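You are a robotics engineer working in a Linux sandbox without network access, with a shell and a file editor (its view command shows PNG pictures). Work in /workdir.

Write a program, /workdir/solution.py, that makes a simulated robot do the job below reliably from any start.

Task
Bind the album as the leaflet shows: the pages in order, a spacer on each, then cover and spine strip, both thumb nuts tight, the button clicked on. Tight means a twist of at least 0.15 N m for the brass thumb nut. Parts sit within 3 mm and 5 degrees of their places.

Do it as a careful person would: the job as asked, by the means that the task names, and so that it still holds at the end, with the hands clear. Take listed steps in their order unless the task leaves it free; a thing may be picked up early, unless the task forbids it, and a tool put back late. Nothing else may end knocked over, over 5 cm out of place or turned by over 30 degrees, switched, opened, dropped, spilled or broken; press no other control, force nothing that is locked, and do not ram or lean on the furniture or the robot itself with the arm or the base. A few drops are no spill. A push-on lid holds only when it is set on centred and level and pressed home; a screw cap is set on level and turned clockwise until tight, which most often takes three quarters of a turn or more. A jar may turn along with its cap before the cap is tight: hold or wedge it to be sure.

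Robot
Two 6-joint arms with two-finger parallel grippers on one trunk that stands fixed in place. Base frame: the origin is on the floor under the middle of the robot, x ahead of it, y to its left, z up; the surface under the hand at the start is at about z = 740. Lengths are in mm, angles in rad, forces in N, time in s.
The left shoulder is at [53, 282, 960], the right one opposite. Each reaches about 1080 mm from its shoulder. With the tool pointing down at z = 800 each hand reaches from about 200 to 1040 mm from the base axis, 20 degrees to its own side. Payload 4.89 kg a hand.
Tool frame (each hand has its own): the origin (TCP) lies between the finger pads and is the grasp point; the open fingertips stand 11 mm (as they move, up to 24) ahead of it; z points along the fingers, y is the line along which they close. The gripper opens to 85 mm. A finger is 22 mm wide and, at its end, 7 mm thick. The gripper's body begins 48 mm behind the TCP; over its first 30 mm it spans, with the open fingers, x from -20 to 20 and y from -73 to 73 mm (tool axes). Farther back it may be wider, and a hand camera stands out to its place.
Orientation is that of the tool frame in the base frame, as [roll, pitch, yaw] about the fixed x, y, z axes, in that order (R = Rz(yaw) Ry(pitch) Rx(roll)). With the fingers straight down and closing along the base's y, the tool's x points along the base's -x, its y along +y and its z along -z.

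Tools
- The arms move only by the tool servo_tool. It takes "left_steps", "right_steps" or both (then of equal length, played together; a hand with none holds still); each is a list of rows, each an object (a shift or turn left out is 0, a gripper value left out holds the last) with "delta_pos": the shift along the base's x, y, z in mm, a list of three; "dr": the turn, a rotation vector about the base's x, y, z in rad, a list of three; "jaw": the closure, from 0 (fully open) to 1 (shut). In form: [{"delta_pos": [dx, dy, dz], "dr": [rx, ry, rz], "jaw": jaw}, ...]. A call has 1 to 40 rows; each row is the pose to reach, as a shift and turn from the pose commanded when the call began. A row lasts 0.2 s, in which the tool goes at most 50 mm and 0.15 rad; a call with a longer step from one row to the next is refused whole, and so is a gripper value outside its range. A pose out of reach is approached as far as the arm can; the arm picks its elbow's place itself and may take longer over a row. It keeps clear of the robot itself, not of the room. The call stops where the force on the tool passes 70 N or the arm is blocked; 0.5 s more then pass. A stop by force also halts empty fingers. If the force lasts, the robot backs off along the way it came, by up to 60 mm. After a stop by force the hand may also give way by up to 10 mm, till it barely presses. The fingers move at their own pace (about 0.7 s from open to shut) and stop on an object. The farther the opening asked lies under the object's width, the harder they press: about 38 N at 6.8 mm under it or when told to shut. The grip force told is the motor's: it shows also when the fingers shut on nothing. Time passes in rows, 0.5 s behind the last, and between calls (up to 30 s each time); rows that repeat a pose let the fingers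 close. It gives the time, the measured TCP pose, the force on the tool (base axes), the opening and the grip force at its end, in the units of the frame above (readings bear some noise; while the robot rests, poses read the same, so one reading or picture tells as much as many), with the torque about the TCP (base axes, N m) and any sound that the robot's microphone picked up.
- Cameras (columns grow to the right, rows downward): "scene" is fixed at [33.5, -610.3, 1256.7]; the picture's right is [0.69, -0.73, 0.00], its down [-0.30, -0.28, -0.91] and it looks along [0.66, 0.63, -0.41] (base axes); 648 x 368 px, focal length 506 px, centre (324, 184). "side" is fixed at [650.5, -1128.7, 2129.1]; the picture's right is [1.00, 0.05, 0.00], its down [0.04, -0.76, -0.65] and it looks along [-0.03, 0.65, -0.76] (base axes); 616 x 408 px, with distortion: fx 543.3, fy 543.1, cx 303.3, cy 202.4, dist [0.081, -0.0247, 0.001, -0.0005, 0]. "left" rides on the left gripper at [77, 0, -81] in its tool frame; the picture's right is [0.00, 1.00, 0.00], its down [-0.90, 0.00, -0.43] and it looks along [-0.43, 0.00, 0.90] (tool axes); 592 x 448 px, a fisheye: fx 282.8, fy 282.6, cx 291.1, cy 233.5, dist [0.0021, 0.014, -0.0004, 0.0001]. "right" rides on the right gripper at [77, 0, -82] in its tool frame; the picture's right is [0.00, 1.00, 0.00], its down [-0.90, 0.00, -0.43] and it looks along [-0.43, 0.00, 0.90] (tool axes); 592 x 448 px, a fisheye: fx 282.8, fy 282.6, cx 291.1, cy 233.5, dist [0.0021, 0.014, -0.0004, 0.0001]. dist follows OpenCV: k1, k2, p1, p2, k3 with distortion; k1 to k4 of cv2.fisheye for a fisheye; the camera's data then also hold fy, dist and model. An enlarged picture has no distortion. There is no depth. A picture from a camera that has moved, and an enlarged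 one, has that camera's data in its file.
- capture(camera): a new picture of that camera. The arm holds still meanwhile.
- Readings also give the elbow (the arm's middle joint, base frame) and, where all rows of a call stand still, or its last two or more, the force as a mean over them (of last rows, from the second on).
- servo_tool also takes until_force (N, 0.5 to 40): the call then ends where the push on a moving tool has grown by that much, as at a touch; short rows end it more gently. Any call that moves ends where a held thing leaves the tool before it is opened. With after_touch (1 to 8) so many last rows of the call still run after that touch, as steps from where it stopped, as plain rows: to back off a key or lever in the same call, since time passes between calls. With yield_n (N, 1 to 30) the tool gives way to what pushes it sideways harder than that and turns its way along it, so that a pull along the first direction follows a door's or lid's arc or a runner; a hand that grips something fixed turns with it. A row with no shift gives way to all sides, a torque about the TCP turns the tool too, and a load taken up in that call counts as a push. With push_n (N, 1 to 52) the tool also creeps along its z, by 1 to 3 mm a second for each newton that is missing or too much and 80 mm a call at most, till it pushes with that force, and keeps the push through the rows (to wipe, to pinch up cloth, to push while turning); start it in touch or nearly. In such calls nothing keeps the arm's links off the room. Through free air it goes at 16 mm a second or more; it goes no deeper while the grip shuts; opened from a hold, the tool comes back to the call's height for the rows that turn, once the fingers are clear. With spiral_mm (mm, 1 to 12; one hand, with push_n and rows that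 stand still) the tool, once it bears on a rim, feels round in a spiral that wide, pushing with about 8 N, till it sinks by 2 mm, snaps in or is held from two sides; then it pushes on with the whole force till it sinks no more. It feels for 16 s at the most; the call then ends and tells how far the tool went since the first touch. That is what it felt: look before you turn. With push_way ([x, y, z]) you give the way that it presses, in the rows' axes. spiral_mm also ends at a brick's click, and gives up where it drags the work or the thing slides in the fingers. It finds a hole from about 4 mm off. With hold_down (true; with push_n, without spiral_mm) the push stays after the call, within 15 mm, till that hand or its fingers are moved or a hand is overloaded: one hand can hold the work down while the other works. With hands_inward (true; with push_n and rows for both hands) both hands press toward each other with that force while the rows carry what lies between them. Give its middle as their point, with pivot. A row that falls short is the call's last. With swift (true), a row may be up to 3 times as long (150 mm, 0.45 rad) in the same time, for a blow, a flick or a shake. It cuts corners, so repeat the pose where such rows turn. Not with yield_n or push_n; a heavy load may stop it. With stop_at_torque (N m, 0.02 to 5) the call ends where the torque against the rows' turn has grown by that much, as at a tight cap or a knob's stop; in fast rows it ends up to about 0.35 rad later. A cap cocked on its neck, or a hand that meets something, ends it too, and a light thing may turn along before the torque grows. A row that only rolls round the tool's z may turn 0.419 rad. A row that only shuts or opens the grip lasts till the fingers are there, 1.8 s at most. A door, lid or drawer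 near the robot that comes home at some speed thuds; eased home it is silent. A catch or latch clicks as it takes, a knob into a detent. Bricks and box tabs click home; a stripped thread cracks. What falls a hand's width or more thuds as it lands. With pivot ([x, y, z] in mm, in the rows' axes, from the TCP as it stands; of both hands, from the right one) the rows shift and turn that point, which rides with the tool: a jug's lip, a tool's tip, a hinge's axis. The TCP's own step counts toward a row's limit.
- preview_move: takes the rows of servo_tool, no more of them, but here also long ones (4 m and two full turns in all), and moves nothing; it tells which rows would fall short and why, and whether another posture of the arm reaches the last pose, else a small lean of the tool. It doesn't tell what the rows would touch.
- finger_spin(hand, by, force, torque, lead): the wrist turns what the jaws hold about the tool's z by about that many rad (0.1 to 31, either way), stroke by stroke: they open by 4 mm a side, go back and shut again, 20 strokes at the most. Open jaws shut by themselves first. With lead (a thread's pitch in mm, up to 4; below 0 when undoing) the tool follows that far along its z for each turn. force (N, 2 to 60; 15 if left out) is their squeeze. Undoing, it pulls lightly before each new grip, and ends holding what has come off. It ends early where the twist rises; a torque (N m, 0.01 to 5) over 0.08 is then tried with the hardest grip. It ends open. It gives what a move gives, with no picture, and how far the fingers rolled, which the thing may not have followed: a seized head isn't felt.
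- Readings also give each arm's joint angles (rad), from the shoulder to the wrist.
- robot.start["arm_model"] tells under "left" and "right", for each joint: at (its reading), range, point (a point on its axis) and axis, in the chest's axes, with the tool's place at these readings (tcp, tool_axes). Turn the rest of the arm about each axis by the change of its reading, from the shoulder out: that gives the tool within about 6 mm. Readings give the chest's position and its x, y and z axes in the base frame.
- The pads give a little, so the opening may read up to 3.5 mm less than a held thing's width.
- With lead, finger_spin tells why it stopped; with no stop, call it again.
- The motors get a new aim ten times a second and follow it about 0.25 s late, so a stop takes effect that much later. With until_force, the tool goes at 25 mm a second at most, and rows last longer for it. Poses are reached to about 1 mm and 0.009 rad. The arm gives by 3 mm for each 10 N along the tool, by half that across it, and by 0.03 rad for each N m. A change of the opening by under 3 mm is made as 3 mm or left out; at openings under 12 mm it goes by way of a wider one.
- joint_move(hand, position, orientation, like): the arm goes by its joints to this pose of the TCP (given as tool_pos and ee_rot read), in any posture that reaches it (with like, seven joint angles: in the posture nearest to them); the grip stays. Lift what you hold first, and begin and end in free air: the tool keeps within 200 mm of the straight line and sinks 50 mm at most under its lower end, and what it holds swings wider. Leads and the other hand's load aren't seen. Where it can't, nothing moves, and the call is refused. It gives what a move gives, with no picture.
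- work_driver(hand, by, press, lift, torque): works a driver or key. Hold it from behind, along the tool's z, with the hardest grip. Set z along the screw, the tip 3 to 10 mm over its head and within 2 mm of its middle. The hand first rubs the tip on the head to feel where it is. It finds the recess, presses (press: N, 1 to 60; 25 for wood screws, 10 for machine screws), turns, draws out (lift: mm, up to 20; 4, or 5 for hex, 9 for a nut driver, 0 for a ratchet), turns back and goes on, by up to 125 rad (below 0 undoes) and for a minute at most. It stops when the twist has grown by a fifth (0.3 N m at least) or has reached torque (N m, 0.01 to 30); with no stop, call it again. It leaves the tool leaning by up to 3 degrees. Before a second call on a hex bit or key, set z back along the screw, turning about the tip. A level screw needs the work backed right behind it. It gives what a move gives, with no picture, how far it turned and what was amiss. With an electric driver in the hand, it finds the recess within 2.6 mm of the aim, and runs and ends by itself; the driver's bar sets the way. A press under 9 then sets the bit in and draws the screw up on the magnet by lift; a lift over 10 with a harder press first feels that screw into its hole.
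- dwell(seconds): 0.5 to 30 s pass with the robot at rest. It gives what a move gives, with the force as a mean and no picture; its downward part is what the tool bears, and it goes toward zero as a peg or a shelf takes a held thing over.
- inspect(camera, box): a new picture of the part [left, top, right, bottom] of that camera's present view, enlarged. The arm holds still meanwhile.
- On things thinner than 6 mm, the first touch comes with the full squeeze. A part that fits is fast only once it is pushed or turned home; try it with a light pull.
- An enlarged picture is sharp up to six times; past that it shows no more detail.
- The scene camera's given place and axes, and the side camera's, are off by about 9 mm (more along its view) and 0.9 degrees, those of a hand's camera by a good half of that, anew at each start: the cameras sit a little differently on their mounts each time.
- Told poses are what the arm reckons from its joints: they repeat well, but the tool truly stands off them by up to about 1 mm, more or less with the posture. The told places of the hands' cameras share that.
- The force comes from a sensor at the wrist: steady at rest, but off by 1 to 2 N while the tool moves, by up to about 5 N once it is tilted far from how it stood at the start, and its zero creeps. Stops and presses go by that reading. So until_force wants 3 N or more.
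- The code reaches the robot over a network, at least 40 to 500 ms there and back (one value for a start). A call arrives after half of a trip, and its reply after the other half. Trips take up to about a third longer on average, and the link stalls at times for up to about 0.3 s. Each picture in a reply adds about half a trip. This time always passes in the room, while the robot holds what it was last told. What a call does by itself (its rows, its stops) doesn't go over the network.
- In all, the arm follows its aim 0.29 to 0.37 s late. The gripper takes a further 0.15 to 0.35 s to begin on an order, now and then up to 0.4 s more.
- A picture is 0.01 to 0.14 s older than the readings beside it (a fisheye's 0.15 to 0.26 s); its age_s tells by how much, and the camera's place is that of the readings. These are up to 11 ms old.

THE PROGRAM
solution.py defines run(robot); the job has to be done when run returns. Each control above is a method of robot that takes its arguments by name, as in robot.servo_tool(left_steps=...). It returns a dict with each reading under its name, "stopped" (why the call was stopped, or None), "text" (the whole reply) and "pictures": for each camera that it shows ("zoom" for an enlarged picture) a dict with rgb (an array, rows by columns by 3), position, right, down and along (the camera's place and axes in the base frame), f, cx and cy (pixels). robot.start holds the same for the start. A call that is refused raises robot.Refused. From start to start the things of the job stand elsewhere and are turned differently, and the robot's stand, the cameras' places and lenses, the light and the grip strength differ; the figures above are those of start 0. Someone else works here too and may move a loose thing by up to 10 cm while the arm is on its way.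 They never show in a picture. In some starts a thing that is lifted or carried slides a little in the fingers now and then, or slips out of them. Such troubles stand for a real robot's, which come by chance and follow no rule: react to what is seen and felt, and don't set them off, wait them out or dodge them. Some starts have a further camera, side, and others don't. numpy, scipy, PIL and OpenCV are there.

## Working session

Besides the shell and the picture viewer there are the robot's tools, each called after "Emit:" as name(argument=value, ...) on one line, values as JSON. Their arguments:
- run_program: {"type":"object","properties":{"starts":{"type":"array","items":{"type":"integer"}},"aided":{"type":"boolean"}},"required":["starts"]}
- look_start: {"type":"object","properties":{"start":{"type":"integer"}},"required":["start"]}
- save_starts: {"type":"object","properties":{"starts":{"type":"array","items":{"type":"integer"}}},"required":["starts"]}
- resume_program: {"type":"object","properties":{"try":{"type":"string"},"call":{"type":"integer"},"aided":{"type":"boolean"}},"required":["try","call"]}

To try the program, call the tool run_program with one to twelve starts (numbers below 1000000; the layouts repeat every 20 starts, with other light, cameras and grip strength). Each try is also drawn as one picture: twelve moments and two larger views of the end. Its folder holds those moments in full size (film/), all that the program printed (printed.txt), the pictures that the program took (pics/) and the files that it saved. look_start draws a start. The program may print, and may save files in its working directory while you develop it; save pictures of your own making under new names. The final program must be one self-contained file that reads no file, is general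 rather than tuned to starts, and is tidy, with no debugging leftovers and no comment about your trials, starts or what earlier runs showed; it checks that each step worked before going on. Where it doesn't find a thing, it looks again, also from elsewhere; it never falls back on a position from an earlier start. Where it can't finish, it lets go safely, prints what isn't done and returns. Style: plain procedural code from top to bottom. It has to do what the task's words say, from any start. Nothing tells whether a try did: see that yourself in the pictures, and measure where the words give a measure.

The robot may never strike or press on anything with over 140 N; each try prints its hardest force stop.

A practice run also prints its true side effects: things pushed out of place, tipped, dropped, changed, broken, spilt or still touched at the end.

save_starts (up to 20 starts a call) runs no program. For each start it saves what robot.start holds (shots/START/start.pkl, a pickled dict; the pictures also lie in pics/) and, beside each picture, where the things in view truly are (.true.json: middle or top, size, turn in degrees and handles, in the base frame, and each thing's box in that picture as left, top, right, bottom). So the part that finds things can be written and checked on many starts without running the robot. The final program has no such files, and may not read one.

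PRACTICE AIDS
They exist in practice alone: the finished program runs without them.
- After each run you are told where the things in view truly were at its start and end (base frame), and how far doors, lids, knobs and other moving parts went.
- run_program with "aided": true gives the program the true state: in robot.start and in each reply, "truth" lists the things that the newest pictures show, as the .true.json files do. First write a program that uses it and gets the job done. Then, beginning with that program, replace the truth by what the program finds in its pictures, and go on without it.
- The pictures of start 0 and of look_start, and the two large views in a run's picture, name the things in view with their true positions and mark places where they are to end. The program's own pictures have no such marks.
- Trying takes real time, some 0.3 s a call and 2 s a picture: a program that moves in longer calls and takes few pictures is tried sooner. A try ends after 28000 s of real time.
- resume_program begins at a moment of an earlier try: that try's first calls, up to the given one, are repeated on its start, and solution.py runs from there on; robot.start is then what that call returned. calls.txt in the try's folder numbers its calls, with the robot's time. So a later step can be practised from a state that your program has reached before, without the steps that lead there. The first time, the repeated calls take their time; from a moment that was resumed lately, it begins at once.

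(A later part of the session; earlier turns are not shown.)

```bash
cd /workdir; cat src/5_steps.py
```

```text
# ---------------------------------------------------------------- holding

def width_of(name):
    return FLAT[name][0] if name in FLAT else 2 * ROUND[name][0][-1][0]


def holding(hand):
    return reading(hand, "grip_force") > 6


def level_of(layer):
    """How high the stack's part of that number belongs, in the back cover's frame."""
    return sum(FLAT[name][1] for name in ["back cover"] + STACK[:layer])


def album_points(hand):
    """Points on the album as far as it is bound, and on its jig."""
    def block(half_x, low_y, high_y, top):
        return lattice(np.linspace(-half_x, half_x, 21), np.linspace(low_y, high_y, 10), np.linspace(0, top, 4))

    done = STACK[:state["stacked"]]
    level = level_of(len(done))
    face = level_of(len(done) - 1) if done and not is_board(done[-1]) else level
    jig = block(71, -33, 33, 5)
    points = [block(60, -27, 27, face), block(60, 11, 27, level), jig[np.abs(jig[:, 0]) > 48]]
    if done and "front cover" not in done:
        points.append(block(33, -23, 7, face + PHOTO_HEIGHT))
    for tip in PINS["posts"] + PINS["stud"] * ("front cover" in done):
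        points += [circle(tip - UP * depth, 3, 8)[0] for depth in range(0, 40, 8)]
    nuts = [circle(nut + UP * height, 12, 12)[0] for nut in state["bound nuts"] for height in (4, ROUND_HEIGHT)]
    return np.vstack([apply(state[hand]["album"], np.vstack(points)), *nuts])


def is_hidden_by(name, pose, view, points):
    """For each point, whether the view shows the part at that pose in its place."""
    if name in ROUND:
        return np.linalg.norm((points - apply(pose, UP * ROUND_HEIGHT / 2))[..., :2], axis=-1) < 16
    width, thickness, _ = FLAT[name]
    eye, points = (apply(np.linalg.inv(pose), each) - UP * thickness / 2 for each in (view["camera"][:3, 3], points))
    crossings = eye + (points - eye) * eye[2] / (eye[2] - points[..., 2:])
    return (np.abs(crossings[..., :2]) < [LENGTH / 2 + 3, width / 2 + 3]).all(-1)


def obstacles(views, name, pose):
    """Points that the hand has to keep clear of when it takes the part at that pose."""
    hand = views[0]["hand"]
    middle = over_mat(hand, pose[:3, 3])
    grid = plane(middle + UP * (REST_HEIGHT + 1), 76, 76, 2)
    covered = np.min([sample(1 - colour_map(view, "mat"), project(view, grid)) for view in views], 0) > 0.7
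    covered &= (np.abs(grid - state["mat middle"]) < state["mat half"])[..., :2].all(2)
    hidden = np.all([is_hidden_by(name, pose, view, grid) for view in views], 0)
    low = grid[cv2.medianBlur(np.uint8(covered & ~hidden), 3) > 0]
    # The leaflet leans back from beyond the mat's far edge.
    leaflet = lattice([state["mat end"] + 15], middle[1] + np.arange(-120, 121, 8), np.arange(0, 250, 8))
    leaflet += leaflet[:, 2:] * [0.55, 0, 0] + UP * middle[2]
    return np.vstack([low, low - UP * 6, album_points(hand), leaflet])


def clearance(grasp, opening, points):
    """The least gap between the points and the hand: pads, their backs, knuckles, linkage, body, camera."""
    half = opening / 2
    boxes = np.array([[(-11, half, 0), (11, half + 8, 38)], [(-11, half, 4), (11, half + 11, 38)],
                      [(-11, half, 17), (11, half + 14, 38)], [(-20, -1, 38), (20, half + 31, 94)],
                      [(-42, -1, 94), (42, 42, 250)], [(42, -1, 83), (100, 22, 128)]])
    x, y, z = apply(np.linalg.inv(grasp), points).T
    local = np.stack([x, np.abs(y), reach(opening) - z], 1)[:, None]
    return np.maximum(boxes[:, 0] - local, local - boxes[:, 1]).max(2).min()


def misgrips_at(grasp):
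    """How often a grasp like this one has failed."""
    return sum(np.linalg.norm((grasp - other)[:3, 3]) + 20 * np.linalg.norm((grasp - other)[:3, :3]) < 12
               for other in state["misgrips"])


def best_way(ways, points):
    """The best of the ways to grip (grasp, width there, depth that can be spared, cost), with its room.

    Gives the grasp, the width, the opening to come with and the spare depth.
    """
    rated = []
    for grasp, width, spare, cost in ways:
        for opening in (min(width + 11, OPEN), min(width + 5, OPEN)):
            shallow = nudged(grasp, [0, 0, 1.5 - spare + reach(width) - reach(opening), 0, 0, 0])
            room = min(clearance(shallow, opening, points), 2.5)
            merit = room + 2 * min(room, 0) + (opening - width) / 8 - cost - 2 * misgrips_at(grasp)
            rated.append((merit, (grasp, width, opening, spare), room))
    return max(rated, key=lambda each: each[0])[1:]


def is_stuck(room):
    """Tells whether a part is better moved than gripped now: it is hemmed in, or grips keep failing."""
    return len(state["misgrips"]) % 3 in ((0, 2) if room < -1 else (2,))


def drag_clear(robot, hand, name, pose, points):
    """Slides a part toward free room under the shut fingertips, or another way if that failed before."""
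    if name in FLAT:
        frame, half, top = pose, [LENGTH / 2, width_of(name) / 2], [0, 10 * (name == "front cover"), FLAT[name][1]]
    else:
        frame, half, top = make_pose(apply(pose, UP * ROUND_HEIGHT / 2) - UP * 6), [9, 9], UP * 12
    local, ways = apply(np.linalg.inv(frame), points), [turn("z", k * np.pi / 4)[:, 0] for k in range(8)]
    gaps = [sum(np.min((np.abs(local[local[:, 2] > 0] - way * far)[:, :2] - half).max(1), initial=15)
                for far in (4, 12, 24)) - 30 * frame[2, :3] @ way for way in ways]
    way = frame[:3, :3] @ ways[(np.argmax(gaps) + 2 * misgrips_at(pose)) % 8]
    touches = [make_pose(apply(frame, top) + way * ahead + UP * reach(0), downward(wrapped(2 * yaw) / 2))
               for ahead, yaw, _ in lattice([0, 7], heading_of(frame) + np.array([0, np.pi / 2]), [0])]
    touch = max(touches, key=lambda each: min(clearance(each, 0, points), 1))
    state["misgrips"].append(pose)
    move(robot, hand, make_pose(over_mat(hand, touch[:3, 3], SAFE_HEIGHT), touch[:3, :3]), 0, hold=5)
    if move(robot, hand, shifted(touch, UP * -4), step=4, until_force=4):
        # A harder push would slide the whole mat.
        move(robot, hand, shifted(state[hand]["aim"], UP * -1.2))
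        move(robot, hand, shifted(state[hand]["aim"], way * 24), step=1.5, until_force=5.5)


def release(robot, hand):
    set_jaws(robot, hand, reading(hand, "width") + 10)
    state[hand]["taken at"] = None


def grip(robot, hand, name, pose, grasp, width, opening, spare):
    """Grips the part that lies at that pose, where it is that wide. Tells whether the fingers hold it.

    They may meet the ground up to spare mm short of the grasp, and then close just above it.
    """
    back = -grasp[:3, 2]
    approach = shifted(grasp, back * (24 if tilt_of(pose) < 0.1 else 36))
    move(robot, hand, make_pose([*approach[:2, 3], max(approach[2, 3], state[hand]["aim"][2, 3])], grasp[:3, :3]),
         opening)
    state["misgrips"].append(grasp)
    if move(robot, hand, approach, step=5, hold=2, until_force=6):
        return False
    view = photograph(robot, hand, corners(name, pose, 8))
    is_edge_on = name in FLAT and pose[:3, 2] @ back < 0.8
    if not is_edge_on and refine([view], name, pose, [1.5, 1.5, 1.5, 0.03, 0.03, 0.03])[1] < 0.4:
        return False
    if move(robot, hand, grasp, step=3, until_force=4):
        if (tool_pose(hand) - grasp)[:3, 3] @ back > spare:
            return False
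        move(robot, hand, shifted(state[hand]["aim"], back * (reach(width) - reach(opening))))
    width = FLAT[name][1] + PHOTO_HEIGHT if is_edge_on else width
    set_jaws(robot, hand, width - (SQUEEZE if name in FLAT else HARD_SQUEEZE))
    state[hand]["taken at"] = tool_pose(hand)
    if holding(hand) and reading(hand, "width") < width + 2.5:
        if not move(robot, hand, shifted(state[hand]["aim"], UP * 8), step=5, until_force=12) and holding(hand):
            state["misgrips"] = []
            return True
    release(robot, hand)
    return False


def carry(robot, hand, name, target):
    """Takes the held part to the target, over the posts. Tells whether it is still held there."""
    aim, step = state[hand]["aim"], 25 if name in FLAT else 16
    if np.linalg.norm((target - aim)[:2, 3]) > 10:
        height = max(target[2, 3], state[hand]["mat"] + CARRY_HEIGHT + reach(reading(hand, "width")))
        righted = [(aim, target)] if aim[:3, 2] @ target[:3, 2] < 0.99 else []
        for place, way in [(aim, aim), *righted, (target, target)]:
            if move(robot, hand, make_pose([*place[:2, 3], height], way[:3, :3]), step=step) or not holding(hand):
                return False
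    return not move(robot, hand, target, step=step, hold=2) and holding(hand)


def spot_aside(robot, hand):
    """A bare spot on this hand's side of the mat. The hand comes back from looking for it."""
    start, near = state[hand]["aim"], state[hand]["album"][:3, 3] + [10, 320 * SIDE[hand], 0]
    spot = free_place(look_from(robot, hand, station(hand)[:3, 3]), near, 60)
    move(robot, hand, start)
    return spot


def set_down(robot, hand, name, target):
    """Takes the held part over to the target, turns it there, and lets it go on the mat."""
    above = shifted(target, UP * 75)
    ways = [make_pose(above[:3, 3], state[hand]["aim"][:3, :3]), above, shifted(target, UP * 16)]
    if all(carry(robot, hand, name, way) for way in ways):
        move(robot, hand, target, step=1.5, until_force=4)
        release(robot, hand)
        move(robot, hand, nudged(state[hand]["aim"], [0, 0, -30, 0, 0, 0]), step=5)


def let_go(robot, hand):
    """Frees the hand: what it still holds goes back to where it was taken."""
    origin = state[hand]["taken at"]
    if origin is not None and reading(hand, "grip_force") > 8:
        rise(robot, hand)
        move(robot, hand, make_pose(over_mat(hand, origin[:3, 3], SAFE_HEIGHT), origin[:3, :3]), step=25)
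        move(robot, hand, origin, step=4, until_force=4)
    if origin is not None:
        release(robot, hand)
    rise(robot, hand)


def squared(name, held):
    """A pose in the tool's frame, turned about the part's holes or middle to lie square to the pads."""
    anchor = holes_of(name).mean(0) if name in FLAT else UP * ROUND_HEIGHT / 2
    along = held[:3, 0] if name in FLAT else unit(np.cross([0, 1, 0], held[:3, 2]))
    up = unit(np.cross(along, [0, 1, 0]))
    up *= np.sign(up @ held[:3, 2])
    axes = np.stack([along, np.cross(up, along), up], 1)
    return make_pose(apply(held, anchor) - axes @ anchor, axes)


def measure_held(robot, hand, name, held):
    """The part's pose in the tool's frame as the camera sees it now; the old one if it can't be made out."""
    view = photograph(robot, hand, corners(name, tool_pose(hand) @ held, 10))
    guess = view["tool"] @ held
    if name in FLAT:
        # Board gives in a grip by its edges, and is then only as wide as the opening.
        share = reading(hand, "width") / width_of(name)
        narrowed = np.diag([1, share if 0.6 < share < 1 else 1, 1, 1])
        pose, support = measure_flat([view], name, guess @ narrowed, [4, 1, 3, 0.03, 0.08, 0.02], 0.8)
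        pose = pose @ np.linalg.inv(narrowed)
    else:
        steps = np.arange(-6, 6.1, 0.6)
        shifts = lattice(steps, [-0.5, 0, 0.5], steps) @ view["tool"][:3, :3].T
        guesses = [nudged(guess, [0, 0, 0, 0, pitch, 0]) for pitch in (0, -0.15, 0.15, -0.3, 0.3)]
        pose, support = measure_round([view], name, guesses, shifts, [1, 1, 1, 0.02, 0.05, 0.01])
    return squared(name, np.linalg.inv(view["tool"]) @ pose) if support > 0.6 else held


# ---------------------------------------------------------------- pages, spacers, cover and strip

def seat_of(hand, layer):
    """Where the stack's part of that number belongs."""
    inset = (FLAT["back cover"][0] - FLAT[STACK[layer]][0]) / 2
    return nudged(state[hand]["album"], [0, inset, level_of(layer), 0, 0, 0])


def is_on_posts(name, pose, album):
    """Tells whether a flat part at that pose has a post through each of its holes."""
    gaps = apply(np.linalg.inv(album) @ pose, holes_of(name) * [1, 1, 0])[:, None] - PINS["posts"]
    return ((np.linalg.norm(gaps[..., :2], axis=2) < 3) & (gaps[..., 2] < -2.5)).any(1).all()


def is_seated(hand, layer, pose):
    """Tells whether the stack's part of that number lies all the way down on the posts."""
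    name = STACK[layer]
    above = (apply(pose, holes_of(name)) - apply(seat_of(hand, layer), holes_of(name)))[:, 2]
    return is_on_posts(name, pose, state[hand]["album"]) and above.max() < (1.8 if is_board(name) else 3.8)


def flat_grasps(hand, name, pose):
    """Ways to grip a flat part: grasp, width there, depth that can be spared, cost.

    It is taken by its long edges, by its photo or stud, or, if it stands steep, by its faces.
    """
    width, thickness, _ = FLAT[name]
    half_turn = np.pi * (abs(heading_of(pose)) > 2.3)
    along = pose[:3, 0] * np.cos(half_turn)
    across = unit(np.cross(UP, along))
    frame = make_pose(apply(pose, UP * thickness / 2), np.stack([along, across, np.cross(along, across)], 1))
    _, run, climb = pose[:3, 1] @ frame[:3, :3] * np.copysign(1, pose[:3, 1] @ frame[:3, 2])
    ways = []
    if climb < 0.55:
        span, sag = width * abs(run) + thickness * climb, (width * climb + thickness * abs(run)) / 2
        # Off its rests it is taken with the very tips, which then catch nothing that lies under it.
        on_rests = abs(pose[2, 3] - state[hand]["mat"] - REST_HEIGHT) < 0.7 * thickness and climb < 0.1
        depth, cost = (GRIP_DEPTH, 0) if on_rests else (max(4 - thickness, 1), 1.5 + 10 * climb)
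        ways.append((make_pose(UP * (reach(span) - sag - depth), downward()), span, depth + thickness, cost))
    if climb > 0.5:
        # The fingers swing it up about its lower edge, off whatever it leans on.
        lean = np.arctan2(run, climb)
        raised = np.sign(lean) * np.clip(abs(lean) - 0.15, 0, 0.42)
        span = 2 * width * np.sin(abs(lean - raised)) + 9
        bite = max(10, width * (1 - np.cos(lean - raised)) + reach(0) - reach(span + 11) + 5)
        foot = make_pose(np.array([0, run, climb]) * -width / 2, turn("x", -raised))
        ways.append((foot @ make_pose(UP * (width - bite + reach(0)), downward()), span, 4, 2.5))
    ways = [(frame @ shifted(grasp, [x, 0, 0]), *rest, cost + abs(x) / 30)
            for grasp, *rest, cost in ways for x in np.linspace(-56, 56, 29)]
    if is_board(name) and climb < 0.75:
        place, span, cost = (STUD[:2], 5, 2.5) if name == "front cover" else (PHOTO_MIDDLE, PHOTO_WIDTH, 1.2)
        grasp = pose @ make_pose([*place, thickness + 0.6 + reach(span)], downward(half_turn))
        ways.append((grasp, span, 2, cost + 2 * climb))
    return ways


def lay_flat(robot, hand, name, held, spot):
    """Lays down a flat part that is held askew. One held by its faces is leant so that it falls face up."""
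    is_pinched = reading(hand, "width") < 8
    axes = turn("ZX", -np.pi / 2, 0.6 * np.sign(held[1, 2]) * is_pinched) @ downward()
    hanging = max(apply(held, corners(name, np.eye(4), 0))[:, 2].max(), reach(0))
    set_down(robot, hand, name, make_pose(spot + UP * 3 - axes @ [held[0, 3], 0, hanging], axes))


def take_flat(robot, views, name, pose):
    """Grips a flat part and gives its pose in the tool's frame.

    One that leans or is hemmed in is only laid better; then, as after a failed grip, None is given.
    """
    hand = views[0]["hand"]
    if tilt_of(pose) < 0.05:
        pose = make_pose(pose[:3, 3], turn("z", yaw_of(pose)))
    points, on_posts = obstacles(views, name, pose), is_on_posts(name, pose, state[hand]["album"])
    way, room = best_way(flat_grasps(hand, name, pose), points)
    if is_stuck(room) and not on_posts:
        return drag_clear(robot, hand, name, pose, points)

    held = np.linalg.inv(way[0]) @ pose
    is_askew = (abs(held[1, 2]) > 0.1 or abs(held[0, 3]) > 30) and not on_posts
    spot = spot_aside(robot, hand) if is_askew else None
    if not grip(robot, hand, name, pose, *way):
        return None
    held = np.linalg.inv(state[hand]["taken at"]) @ pose
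    return lay_flat(robot, hand, name, held, spot) if is_askew else squared(name, held)


def thread(robot, hand, layer, held):
    """Leads the held part down the posts and lets it go there. Tells whether it did."""
    name, seat, album = STACK[layer], seat_of(hand, layer), state[hand]["album"]
    floor = seat[2, 3] + (PHOTO_HEIGHT if name == "spacer" else 0)
    height = apply(album, FIRST_POST)[2] - seat[2, 3]
    if not carry(robot, hand, name, shifted(seat, UP * (height + 14)) @ np.linalg.inv(held)):
        return False
    held = measure_held(robot, hand, name, held)
    # A hole that is off centre catches on a post's tip, or on the shoulder under its thread.
    for miss in [(0, 0), (0, 0), (-0.6, 0), (0.6, 0), (0, 0.6), (0, -0.6), (-1, 0), (1, 0)]:
        goal = shifted(seat, [*miss, 0]) @ np.linalg.inv(held)
        last = max(0, floor + reach(reading(hand, "width")) - goal[2, 3]) + 1
        move(robot, hand, shifted(goal, UP * (height + 4)), step=6)
        caught = move(robot, hand, shifted(goal, UP * last), step=2.5, until_force=4)
        if not holding(hand):
            return False
        held = measure_held(robot, hand, name, held)
        pose = tool_pose(hand) @ held
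        height = pose[2, 3] - seat[2, 3]
        if is_on_posts(name, pose, album) and not (caught and height > last + 2):
            break
    if is_on_posts(name, pose, album):
        release(robot, hand)
    return is_on_posts(name, pose, album)


def stack_part(robot, layer):
    """Puts the stack's part of that number on the posts and sees that it has come down on them."""
    name, lost_at = STACK[layer], None
    for _ in range(TRIES):
        views, pose = locate(robot, name, lost_at)
        hand = views[0]["hand"]
        if is_seated(hand, layer, pose):
            return
        held = take_flat(robot, views, name, pose)
        threaded = held is not None and thread(robot, hand, layer, held)
        lost_at = reading(hand, "tool_pos")
        let_go(robot, hand)
        state["album seen by"] = None
        if threaded:
            view = look_at_album(robot, hand)
            pose, support = measure_flat([view], name, seat_of(hand, layer), [1.5, 1.5, 2, 0.02, 0.02, 0.02], 0.7)
            if support > 0.65 and is_seated(hand, layer, pose):
                return
    raise Unfinished(f"the {name} does not go onto the posts")


def rub_strip_down(robot, hand):
    """Rubs the strip to and fro under the shut fingertips, so that its holes slip over the posts' shoulders."""
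    seat = seat_of(hand, len(STACK) - 1)
    touch = make_pose(apply(seat, UP * (FLAT["spine strip"][1] + reach(0))), downward(wrapped(2 * yaw_of(seat)) / 2))
    move(robot, hand, shifted(touch, UP * 30), 0, hold=5)
    if move(robot, hand, shifted(touch, UP * -5), step=3, until_force=4):
        ends = [2 * turn("z", yaw_of(seat) + way)[:, 0] for way in np.radians([0, 180, 0, 90, 270, 90, 180, 0, 180])]
        for stroke in np.diff(ends, axis=0, prepend=0, append=0):
            move_by(robot, hand, stroke, np.zeros(3), step=1.2, push_n=4)
    rise(robot, hand)
    state["album seen by"] = None


# ---------------------------------------------------------------- nuts and button

def round_grasps(hand, name, pose):
    """Ways to grip a round part across its rim: grasp, width there, depth that can be spared, cost.

    One that doesn't stand upright is best taken so that it can be tipped over toward upright.
    """
    tilt, axis, yaws = tilt_of(pose), pose[:3, 2], np.radians(np.arange(-90, 91, 15))
    if tilt < 0.35:
        ways = [(yaw, 0, 4, abs(yaw) / 2) for yaw in yaws]
    elif tilt > 2.6:
        ways = [(yaw, pitch, 2, abs(yaw) / 2 + 3 * (pitch == 0)) for yaw in yaws for pitch in (LEAN_BACK, 0)]
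    else:
        yaw = np.arctan2(-axis[1], -axis[0])
        ways = [(yaw, LEAN_BACK, 3, 0), (yaw, 0, 5, 1), (wrapped(yaw + np.pi), 0, 5, 4)]
        ways = [way for way in ways if abs(SIDE[hand] * way[0] + reading(hand, "joint angles")[0]) < 2.8]
    middle, width = apply(pose, UP * ROUND_HEIGHT / 2), width_of(name)
    return [(nudged(make_pose(middle, downward(yaw, pitch)), [aside, 0, depth - reach(width), 0, 0, 0]),
             width, 4, cost + abs(aside) / 2) for yaw, pitch, depth, cost in ways for aside in (0, -6, 6)]


def take_round(robot, views, name, pose):
    """Grips a round part where there is room and gives its pose in the tool's frame, or None."""
    hand, points = views[0]["hand"], obstacles(views, name, pose)
    way, room = best_way(round_grasps(hand, name, pose), points)
    if is_stuck(room):
        return drag_clear(robot, hand, name, pose, points)
    if grip(robot, hand, name, pose, *way):
        return squared(name, np.linalg.inv(state[hand]["taken at"]) @ pose)
    return None


def tip_over(robot, hand, name, held, spot):
    """Sets the held part down on that spot, turned as far toward upright as the hand can lean."""
    lean = np.arctan2(held[0, 2], -held[2, 2])
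    yaw = -SIDE[hand] * np.pi / 2
    if -2.8 < lean < -0.9:
        axes = downward(-yaw)
    else:
        axes = downward(yaw, np.clip(lean if lean > -2.8 else np.pi, LEAN_BACK, LEAN_OVER))
    set_down(robot, hand, name, make_pose(spot + UP * 5 - axes @ apply(held, UP * ROUND_HEIGHT / 2), axes))


def set_on(robot, hand, name, held, tip):
    """Lowers the held part over a pin's tip and lets it go. Gives the place of its underside, or None."""
    # The button is set on with the pads along the spine, so that they keep clear of the strip.
    across = wrapped(2 * yaw_of(state[hand]["album"])) / 2 - SIDE[hand] * np.pi / 2
    on_tip = make_pose(tip, turn("z", across if name == "button" else 0))
    for _ in range(3):
        if not carry(robot, hand, name, shifted(on_tip, UP * 12) @ np.linalg.inv(held)):
            break
        held = measure_held(robot, hand, name, held)
        entry = on_tip @ np.linalg.inv(held)
        move(robot, hand, shifted(entry, UP * 3), step=6)
        move(robot, hand, shifted(entry, UP * -6), step=1.5, until_force=4)
        if holding(hand) and reading(hand, "tool_pos")[2] > entry[2, 3] - 2.5:
            move(robot, hand, hold=4, push_n=6, spiral_mm=2.5)
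        if holding(hand) and reading(hand, "tool_pos")[2] < entry[2, 3] - 2.5:
            release(robot, hand)
            return np.array([*tip[:2], (tool_pose(hand) @ held)[2, 3]])
    return None


def put_on_pin(robot, name, pin, lost_at):
    """Gets a nut or the button onto its pin, after standing it upright if need be.

    Gives the open hand that is left over it, and the place of the part's underside.
    """
    for _ in range(TRIES):
        views, pose = locate(robot, name, lost_at)
        hand, upright = views[0]["hand"], tilt_of(pose) < 0.35
        tip = apply(state[hand]["album"], pin)
        if tilt_of(pose) < 0.15 and np.linalg.norm((pose[:3, 3] - tip)[:2]) < 3:
            return hand, np.array([*tip[:2], pose[2, 3]])
        spot = None if upright else spot_aside(robot, hand)
        held = take_round(robot, views, name, pose)
        if held is not None and not upright:
            tip_over(robot, hand, name, held, spot)
        elif held is not None:
            state["album seen by"] = None
            place = set_on(robot, hand, name, held, tip)
            if place is not None:
                return hand, place
        lost_at = reading(hand, "tool_pos")
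        let_go(robot, hand)
    raise Unfinished(f"the {name} cannot be set in its place")


def height_on_pin(robot, hand, name, home):
    """How far above its home the nut or button stands on its pin, or None if it isn't there."""
    view = photograph(robot, hand, corners(name, make_pose(home + UP * 3), 10))
    shifts = lattice(np.arange(-1.2, 1.3, 0.6), np.arange(-1.2, 1.3, 0.6), np.arange(-2, 10, 0.5))
    pose, support = measure_round([view], name, [make_pose(home)], shifts, [0.3, 0.3, 2, 0.01, 0.01, 0.01])
    return pose[2, 3] - home[2] if support > 0.5 else None


def spin_nut(robot, hand, angle, torque):
    """Turns the nut between the fingers. Tells whether the twist rose to that torque."""
    state["reply"] = robot.finger_spin(hand=hand, by=angle, torque=torque, lead=float(np.sign(angle)) * THREAD_PITCH)
    state[hand]["aim"], reason = tool_pose(hand), state["reply"]["stopped"] or ""
    if reading(hand, "width") < width_of("nut") + 5:
        set_jaws(robot, hand, width_of("nut") + 10)
    return "torque asked for" in reason


def turn_tight(robot, hand):
    """Turns the nut on in small steps with the hardest grip. Gives the twist that it has withstood.

    A quick turn feels harder than the nut truly sits, so the twist is read at rest, after each step.
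    """
    unwind(robot, hand)
    zero, twists, withstood = reading(hand, "wrist_torque")[2], [0, 0], 0
    set_jaws(robot, hand, 0)
    for _ in range(60):
        stopped = move_by(robot, hand, np.zeros(3), UP * -0.04)
        twists.append(reading(hand, "wrist_torque")[2] - zero)
        withstood = max(withstood, min(twists[-3:]))
        if stopped or withstood >= FINAL_TWIST:
            break
    set_jaws(robot, hand, width_of("nut") + 10)
    unwind(robot, hand)
    return withstood


def tighten(robot, hand, home, height):
    """Screws down the nut that stands that high above its home. Tells whether it ends tight and down."""
    for _ in range(8):
        place = home + UP * (max(height, 0) + 3 + reach(width_of("nut")))
        grasp = make_pose(place, downward(yaw_of(state[hand]["aim"])))
        if np.linalg.norm((grasp - state[hand]["aim"])[:3, 3]) > 10:
            move(robot, hand, shifted(grasp, UP * 20), width_of("nut") + 10, step=20, hold=3)
        move(robot, hand, grasp, step=4, until_force=6)
        binds = spin_nut(robot, hand, 31, SPIN_TWIST)
        height = height_on_pin(robot, hand, "nut", home)
        if height is None:
            return False
        if binds and height > 2.5:
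            # It binds before it is down: back it off and start it anew.
            spin_nut(robot, hand, -6, 3 * FINAL_TWIST)
        elif binds and turn_tight(robot, hand) >= LEAST_TWIST:
            return True
    return False


def press_on(robot, hand, home, height):
    """Presses the button with the shut fingers, harder and harder until it clicks. Tells whether it is home."""
    axes = downward(yaw_of(state[hand]["aim"]))
    touch = make_pose(home + UP * (height + ROUND_HEIGHT + reach(0)), axes)
    move(robot, hand, shifted(touch, UP * 8), step=15)
    set_jaws(robot, hand, 0)
    move(robot, hand, shifted(touch, UP * -8), step=2, until_force=4)
    for force in (12, 25, 38, 52):
        move(robot, hand, hold=6, push_n=force)
        if state["clicked"]:
            break
    move(robot, hand, shifted(touch, UP * 8), step=10)
    move(robot, hand, opening=50, hold=5)
    height = height_on_pin(robot, hand, "button", home)
    return height is not None and height < (3 if state["clicked"] else 1)


def fasten(robot, name, pin):
    """Puts a nut on its post and tightens it, or the button on the stud and presses it on."""
    lost_at, state["clicked"] = None, False
    for _ in range(3):
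        hand, place = put_on_pin(robot, name, pin, lost_at)
        home = apply(state[hand]["album"], pin) - UP * HOME_DEPTH[name]
        done = (tighten if name == "nut" else press_on)(robot, hand, home, place[2] - home[2])
        rise(robot, hand)
        unwind(robot, hand)
        state["album seen by"], lost_at = None, home
        if done:
            state["bound nuts"] += [home] if name == "nut" else []
            return
    raise Unfinished(f"the {name} does not go home")


# ---------------------------------------------------------------- the job

def run(robot):
    state.update({"reply": robot.start, "stacked": 0, "bound nuts": []})
    for hand in SIDE:
        state[hand] = {"aim": tool_pose(hand), "mat": MAT_HEIGHT, "taken at": None}
    to_do = STACK + ["first thumb nut", "second thumb nut", "button"]
    try:
        get_ready(robot)
        for layer in range(len(STACK)):
            stack_part(robot, layer)
            state["stacked"] += 1
            to_do.pop(0)
        for name, pin in [("nut", FIRST_POST), ("nut", SECOND_POST), ("button", STUD)]:
            fasten(robot, name, pin)
            to_do.pop(0)
        print("The album is bound.")
    except (Unfinished, robot.Refused) as trouble:
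        print(f"Stopped: {trouble}. Not done: {', '.join(to_do)}.")
    for hand in SIDE:
        let_go(robot, hand)
        if "mat middle" in state:
            park(robot, hand)
```

```bash
cd /workdir; cat src/4_finding.py
```

```text
# ---------------------------------------------------------------- looking for the parts

def find_mat(views):
    """Notes the mat's middle, size and far edge. Tells whether the mat was seen."""
    grid = plane([650, 0, MAT_HEIGHT], 400, 700, 4)
    green = np.max([sample(colour_map(view, "mat"), project(view, grid)) for view in views], 0) > 0.5
    count, labels, sizes, _ = cv2.connectedComponentsWithStats(cv2.medianBlur(np.uint8(green), 5))
    areas = sizes[1:, cv2.CC_STAT_AREA]
    if count < 2 or areas.max() < 4000:
        return False
    low, high = np.percentile(grid[labels == 1 + areas.argmax()], [0.3, 99.7], 0)
    state["mat middle"], state["mat half"], state["mat end"] = (low + high) / 2, (high - low) / 2, high[0]
    return True


def over_mat(hand, place, height=0.0):
    return np.array([place[0], place[1], state[hand]["mat"] + height])


def free_place(view, near, radius):
    """The point of the mat nearest to the given one that has bare mat all round it."""
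    grid = plane(over_mat(view["hand"], near), 160, 160, 2)
    bare = cv2.medianBlur(np.uint8(sample(colour_map(view, "mat"), project(view, grid)) > 0.4), 3)
    room = cv2.distanceTransform(np.pad(bare, 1), cv2.DIST_L2, 5)[1:-1, 1:-1] * 2
    cost = np.linalg.norm((grid - near)[..., :2], axis=2) + 20 * np.maximum(radius - room, 0)
    return grid.reshape(-1, 3)[cost.argmin()]


def corners(name, pose, margin):
    """Points that a picture must take in to show the part with that margin."""
    if name in ROUND:
        return pose[:3, 3] + lattice([-12 - margin, 12 + margin], [-12 - margin, 12 + margin], [0, 15])
    half_x, half_y = LENGTH / 2 + margin, FLAT[name][0] / 2 + margin
    return apply(pose, lattice([-half_x, half_x], [-half_y, half_y], [0]))


def is_possible(view, name, pose):
    """Tells whether a loose part can lie there: not in the air, and not where a bound nut shows."""
    arm, eye = state[view["hand"]], view["camera"][:3, 3]
    if "album" in arm and pose[2, 3] - arm["mat"] > 30:
        span = [70, 37] if name in ROUND else [110, 80]
        if (np.abs(apply(np.linalg.inv(arm["album"]), pose[:3, 3]))[:2] > span).any():
            return False
    sight = unit(apply(pose, UP * 10) - eye)
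    return all(np.linalg.norm(np.cross(nut + UP * 10 - eye, sight)) > 14 for nut in state["bound nuts"])


def sightings(view, name, heights, earlier=None):
    """Rough poses of loose parts of that kind at these heights in a whole view, each with its score.

    Wood is much like brass in colour, so a round part also scores by its rim, and by being new
    since an earlier view from the same place.
    """
    hand, found = view["hand"], []
    span, below = view["camera"][2, 3] - state[hand]["mat"], view["tool"][:3, 3] - [20, 0, 0]
    for height in heights:
        grid, bonus = plane(over_mat(hand, below, height), 0.7 * span, span, 2), 0
        if name in ROUND:
            bonus = 1.5 * np.maximum(rim_shown(view, name, grid) - 0.6, -0.1)
            if earlier is not None:
                bonus += 1.2 * sample(newly_covered(view, earlier), project(view, grid + UP * 10))
        found += detect(view, name, grid, 6, bonus)
    return [(score, pose) for score, pose in found if is_possible(view, name, pose)]


def fit_flat(views, name, rough):
    """A flat part's pose from a rough one, with the share of edges found: none if it is another part."""
    facing = [unit((view["camera"] - rough)[:3, 3]) @ rough[:3, 2] for view in views]
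    of_face = [view for view, share in zip(views, facing) if (share if is_board(name) else abs(share)) > 0.25]
    if not of_face:
        return rough, 0
    pose, support = measure_flat(of_face if is_board(name) else views, name, rough, [3, 3, 5, 0.08, 0.08, 0.05], 0.85)
    rivals = [likeness(of_face, other, pose) for other in FLAT if is_board(other) == is_board(name)]
    return pose, support * (likeness(of_face, name, pose) >= max(0.4, *rivals))


def recognise_leaning(views, name, guess):
    """The pose of a flat part that lies about the guess at any slope, and the share of its edges found."""
    guess = make_pose(over_mat(views[0]["hand"], guess[:3, 3], 26), guess[:3, :3])
    steps = np.random.default_rng(0).uniform(-1, 1, (2500, 6)) * [30, 25, 28, 0.3, 0.15, 0.1]
    rolls, yaws = (np.arange(-2, 3), [0, np.pi]) if is_board(name) else (np.arange(-3, 4), [0])
    roughs = []
    for roll, yaw, _ in lattice(0.53 * rolls, yaws, [0]):
        start, tilted = nudged(guess, [0, 0, 0, 0, 0, yaw]), steps + [0, 0, 0, roll, 0, 0]
        start = nudged(start, tilted[scores_about(views, name, start, tilted).argmax()])
        roughs.append(search(views, name, start, [5, 4, 4, 0.2 if is_board(name) else 0.03, 0.15, 0.08]))
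    roughs.sort(key=lambda rough: -scores_about(views, name, rough, np.zeros((1, 6)))[0])
    return max((fit_flat(views, name, rough) for rough in roughs[:3 if is_board(name) else 7]), key=lambda fit: fit[1])


def fit_round(views, name, rough, guesses=None, shifts=None):
    """A round part's pose from a rough one, with the share of edges found: none if it is another part."""
    if guesses is None:
        guesses, shifts = resting_poses(name, rough[:3, 3]), lattice(*[np.arange(-6, 6.1, 0.6)] * 2, [0])
    pose, support = measure_round(views, name, guesses, shifts, [1, 1, 1, 0.05, 0.05, 0.05])
    if name == "nut" and abs(pose[2, 2]) < 0.7 and support < 0.7:
        # The end of a wooden block has a good many edges in common with a nut on its side.
        support *= 0.75
    rivals = [likeness(views, other, rough) for other in ROUND]
    return pose, support * (likeness(views, name, rough) >= max(0.4, *rivals))


def recognise_cocked(views, name, guess):
    """The pose of a round part that lies about the guess at any tilt, and the share of its edges found."""
    start, across = make_pose(over_mat(views[0]["hand"], guess[:3, 3])), np.arange(-39, 40, 3)
    steps = np.pad(lattice(across, across, np.arange(-9, 58, 3)), ((0, 0), (0, 3)))
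    scores, best = scores_about(views, name, start, steps), (None, 0)
    for _ in range(3):
        step = steps[scores.argmax()]
        rough = nudged(start, step)
        scores[np.linalg.norm(steps[:, :2] - step[:2], axis=1) < 18] = 0
        if best[1] < CLEAR and is_possible(views[0], name, rough):
            guesses = [rough @ make_pose(UP * 9, turn("ZY", yaw, tilt)) @ make_pose(UP * -ROUND_HEIGHT / 2)
                       for tilt in np.linspace(0, np.pi, 11)
                       for yaw in np.linspace(0, 2 * np.pi, int(1 + 20 * np.sin(tilt)), endpoint=False)]
            fit = fit_round(views, name, rough, guesses, lattice(*[np.arange(-3, 3.1)] * 2, np.arange(-7.5, 6, 1.5)))
            best = max(best, fit, key=lambda each: each[1])
    return best


def recognise(views, name, place):
    """The pose of the part that lies about that place in close views, and the share of its edges found."""
    view, best = views[0], (None, 0)
    heights = (REST_HEIGHT, 0, 18, 26, -8, 36, 46, -16, 56) if name in FLAT else (0, 12, 44, 50, -9)
    first = place[2] - state[view["hand"]]["mat"]
    for height in [first] + [height for height in heights if abs(height - first) > 3]:
        for _, rough in detect(view, name, plane(over_mat(view["hand"], place, height), 110, 110, 1.5), 3):
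            if np.linalg.norm((rough[:3, 3] - place)[:2]) < 40 and is_possible(view, name, rough):
                fit = (fit_flat if name in FLAT else fit_round)(views, name, rough)
                best = max(best, fit, key=lambda each: each[1])
            if best[1] > CLEAR:
                return best
    return best


def examine(robot, name, guess):
    """Looks closely at what may be the part, from its sides too unless it shows clearly and level.

    Gives the views and the part's pose, or None for that.
    """
    place, yaw = guess[:3, 3], wrapped(2 * yaw_of(guess) + 1.2) / 2 - 0.6
    hand, views = hand_for(place), []
    if state["album seen by"] != hand:
        look_at_album(robot, hand)
    for way in (yaw, yaw - 1.1 * SIDE[hand], yaw + 1.1 * SIDE[hand]):
        lookout = place + turn("z", way) @ [10, 0, 0]
        lookout[0] = min(lookout[0], state["mat end"] - 5)
        lookout[2] = max(state[hand]["mat"], place[2] - 15) + SAFE_HEIGHT
        points = corners(name, guess, 22 if name in FLAT and not views else 36)
        views.append(look_from(robot, hand, lookout, max(way, -2.4), points))
        fits = [recognise(views, name, place)] if name in ROUND or len(views) == 1 else []
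        if len(views) > 1 and not any(support > CLEAR for _, support in fits):
            fits.append((recognise_leaning if name in FLAT else recognise_cocked)(views, name, guess))
        pose, support = max(fits, key=lambda fit: fit[1])
        if support > CLEAR and (tilt_of(pose) < 0.06 or len(views) > 1) or name in ROUND and support < 0.3:
            break
    return views, pose if support > 0.55 else None


def survey(robot, name, lost_at):
    """Yields one list of sightings after another, from ever more places."""
    middle, heights = state["mat middle"], [REST_HEIGHT, 0, 25, 45] if name in FLAT else [0, 44]

    def overview():
        views = [look_from(robot, hand, station(hand)[:3, 3]) for hand in SIDE]
        return [each for view in views for each in sightings(view, name, heights[:1 if lost_at is None else 2],
                                                             state["overview"].setdefault(view["hand"], view))]

    def close_look(x, y):
        place = np.array([min(x, middle[0] + 100), y, middle[2] + 155])
        return sightings(look_from(robot, hand_for(place), place), name, heights)

    if lost_at is None or name in ROUND:
        yield overview()
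    if lost_at is not None:
        last = make_pose(state["last seen"][:3, 3], turn("z", heading_of(state["last seen"]) * (name in FLAT)))
        below = make_pose([*lost_at[:2], middle[2] + 25])
        is_near = np.linalg.norm((last - below)[:2, 3]) < 70
        yield close_look(lost_at[0] + 30, lost_at[1]) + [(0.9, last) if is_near else (0.55, below)]
    yield overview()
    yield close_look(middle[0], middle[1])
    for y, x, _ in lattice([-170, -380, 170, 380, 0], [-150, 60], [0]):
        yield close_look(middle[0] + x, middle[1] + y)


def locate(robot, name, lost_at):
    """Finds a loose part, or the very one that was lost at that place. Gives close views and its pose."""
    if lost_at is None:
        state.update({"overview": {}, "ruled out": [], "misgrips": [], "others": []})
    for found in survey(robot, name, lost_at):
        for _ in range(3):
            ranked = [(promise(score, guess[:3, 3], lost_at), guess) for score, guess in found]
            best, guess = max(ranked, key=lambda each: each[0], default=(0, None))
            if best < 0.3:
                break
            views, pose = examine(robot, name, guess)
            if pose is None or any(np.linalg.norm(pose[:3, 3] - other) < 8 for other in state["others"]):
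                state["ruled out"].append(guess[:3, 3])
                continue
            if lost_at is None:
                state["others"] = [other[:3, 3] for score, other in found
                                   if score > 0.75 * best and np.linalg.norm((other - pose)[:2, 3]) > 25]
                state["ruled out"] += state["others"]
            state["last seen"] = pose
            return views, pose
    raise Unfinished(f"no loose {name} is to be found")


def promise(score, place, lost_at):
    """A sighting's score, less for each vain look there and for lying far from where the part was lost."""
    vain = sum(np.linalg.norm((place - other)[:2]) < 20 for other in state["ruled out"])
    return score * 0.5 ** vain - (0 if lost_at is None else min(np.linalg.norm((place - lost_at)[:2]) / 400, 0.4))


def hand_for(place):
    return "left" if place[1] > state["mat middle"][1] + 10 else "right"


def measure_pins(view, name, guesses, margin):
    """The album's pose by those of its pins, or None if they don't show."""
    steps = np.arange(-margin, margin + 0.1, max(0.3, margin / 50))
    both = len(PINS[name]) > 1
    spread = [2, 2, 0.7, 1e-3, 1e-3, 0.02] if both else [2, 2, 0.01, 1e-3, 1e-3, 1e-3]
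    pose, support = measure_round([view], name, guesses, lattice(steps, steps, [0]), spread)
    return make_pose(pose[:3, 3], turn("z", yaw_of(pose))) if support > (0.7 if both else 0.55) else None


def look_at_album(robot, hand):
    """Photographs the album and notes where this hand sees it now: it has play in its jig, and the mat can slide."""
    album = state[hand]["album"]
    for margin, yaws in [(4, [0])] + [(30, np.arange(-3, 4) * 0.015)] * (not state["bound nuts"]):
        points = np.vstack([corners("back cover", shifted(album, UP * height), margin + 2) for height in (0, 36)])
        view = look_from(robot, hand, album[:3, 3] + [30, 10, 100], 0, points)
        guesses = [nudged(album, [0, 0, 0, 0, 0, yaw]) for yaw in yaws]
        pose = measure_pins(view, list(PINS)[len(state["bound nuts"])], guesses, margin)
        if pose is not None:
            state[hand]["album"] = make_pose([*pose[:2, 3], album[2, 3]], pose[:3, :3])
            break
    state["album seen by"] = hand
    return view


# ---------------------------------------------------------------- getting ready

def calibrate_camera(robot, hand, name, guess):
    """Finds how the camera sits on the hand, from views of a waiting part and a touch on the mat."""
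    arm, fits, place = state[hand], [], guess[:3, 3]
    for x, y, z, yaw in [(10, 0, 0, 0), (10, 0, 0, 1.3), (10, 0, 0, -1.3),
                         (10, -60, 0, 0), (10, 60, 0, 0), (70, 0, 50, 0)]:
        view = look_from(robot, hand, over_mat(hand, place + [x, y, 0], SAFE_HEIGHT + z), yaw,
                         corners(name, guess, 30))
        guess, support = recognise([view], name, guess[:3, 3])
        if support < 0.6:
            return False
        fits.append((view, guess))
    mount, height, misfit = solve_mount(fits, name)
    if misfit > 0.5:
        return False
    arm["mount"] = shifted(mount, UP * (height - REST_HEIGHT - arm["mat"]))

    spot = free_place(photograph(robot, hand), (place + state["mat middle"]) / 2, 30)
    fingers = make_pose(spot + UP * reach(0), downward())
    move(robot, hand, shifted(fingers, UP * 75), 0)
    move(robot, hand, shifted(fingers, UP * 20), step=25)
    touched = move(robot, hand, shifted(fingers, UP * -20), step=2, until_force=4)
    arm["mat"] = reading(hand, "tool_pos")[2] - reach(0)
    arm["mount"] = shifted(mount, UP * (height - REST_HEIGHT - arm["mat"]))
    rise(robot, hand)
    return bool(touched)


def find_album(robot, hand):
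    """Finds the back cover in its jig, and its posts. Tells whether it did."""
    view = look_from(robot, hand, state["mat middle"] + [0, 20 * SIDE[hand], 170])
    for _, guess in sightings(view, "back cover", [JIG_HEIGHT])[:2]:
        place = guess[:3, 3]
        view = look_from(robot, hand, place + [30, 10, 100], 0, corners("back cover", guess, 25))
        for _, rough in detect(view, "back cover", plane(place, 110, 110, 1.5), 1):
            pose, _ = measure_flat([view], "back cover", rough, [3, 3, 0.1, 1e-3, 1e-3, 0.05], 0.85)
            pose = measure_pins(view, "posts", [pose, nudged(pose, [0, 0, 0, 0, 0, np.pi])], 4)
            if pose is not None:
                state[hand]["album"], state["album seen by"] = pose, hand
                return True
    return False


def get_ready(robot):
    """Finds the mat, and for each hand the camera's place, the mat's height and the album."""
    for hand in SIDE:
        picture = robot.start["pictures"].get(hand) or robot.capture(camera=hand)["pictures"][hand]
        mount = np.linalg.inv(tool_pose(hand)) @ told_camera(picture)
        _, green, blue = mat_colour(picture["rgb"])
        warmth = MAT_BLUE * green / blue
        state[hand].update({"told mount": mount, "mount": mount, "lens": picture,
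                            "balance": np.float32([1 / warmth, 1, warmth])})
    for x in (700, 500, 850, None):
        if find_mat([photograph(robot, hand) for hand in SIDE]):
            break
        if x is None:
            raise Unfinished("the mat is not to be found")
        for hand in SIDE:
            move(robot, hand, make_pose([x, 250 * SIDE[hand], MAT_HEIGHT + 330], downward()), OPEN, hold=2)

    for hand in ("right", "left"):
        for attempt in range(4):
            view = look_from(robot, hand, station(hand)[:3, 3])
            found = [(score - abs(pose[1, 3] - state["mat middle"][1] - 100 * SIDE[hand]) / 600, name, pose)
                     for name in STACK if is_board(name)
                     for score, pose in sightings(view, name, [REST_HEIGHT])[:1]]
            found.sort(key=lambda each: -each[0])
            if found and calibrate_camera(robot, hand, *found[attempt // 2 % len(found)][1:]):
                if find_album(robot, hand):
                    break
        else:
            raise Unfinished(f"the {hand} hand's camera cannot make out the parts")
```

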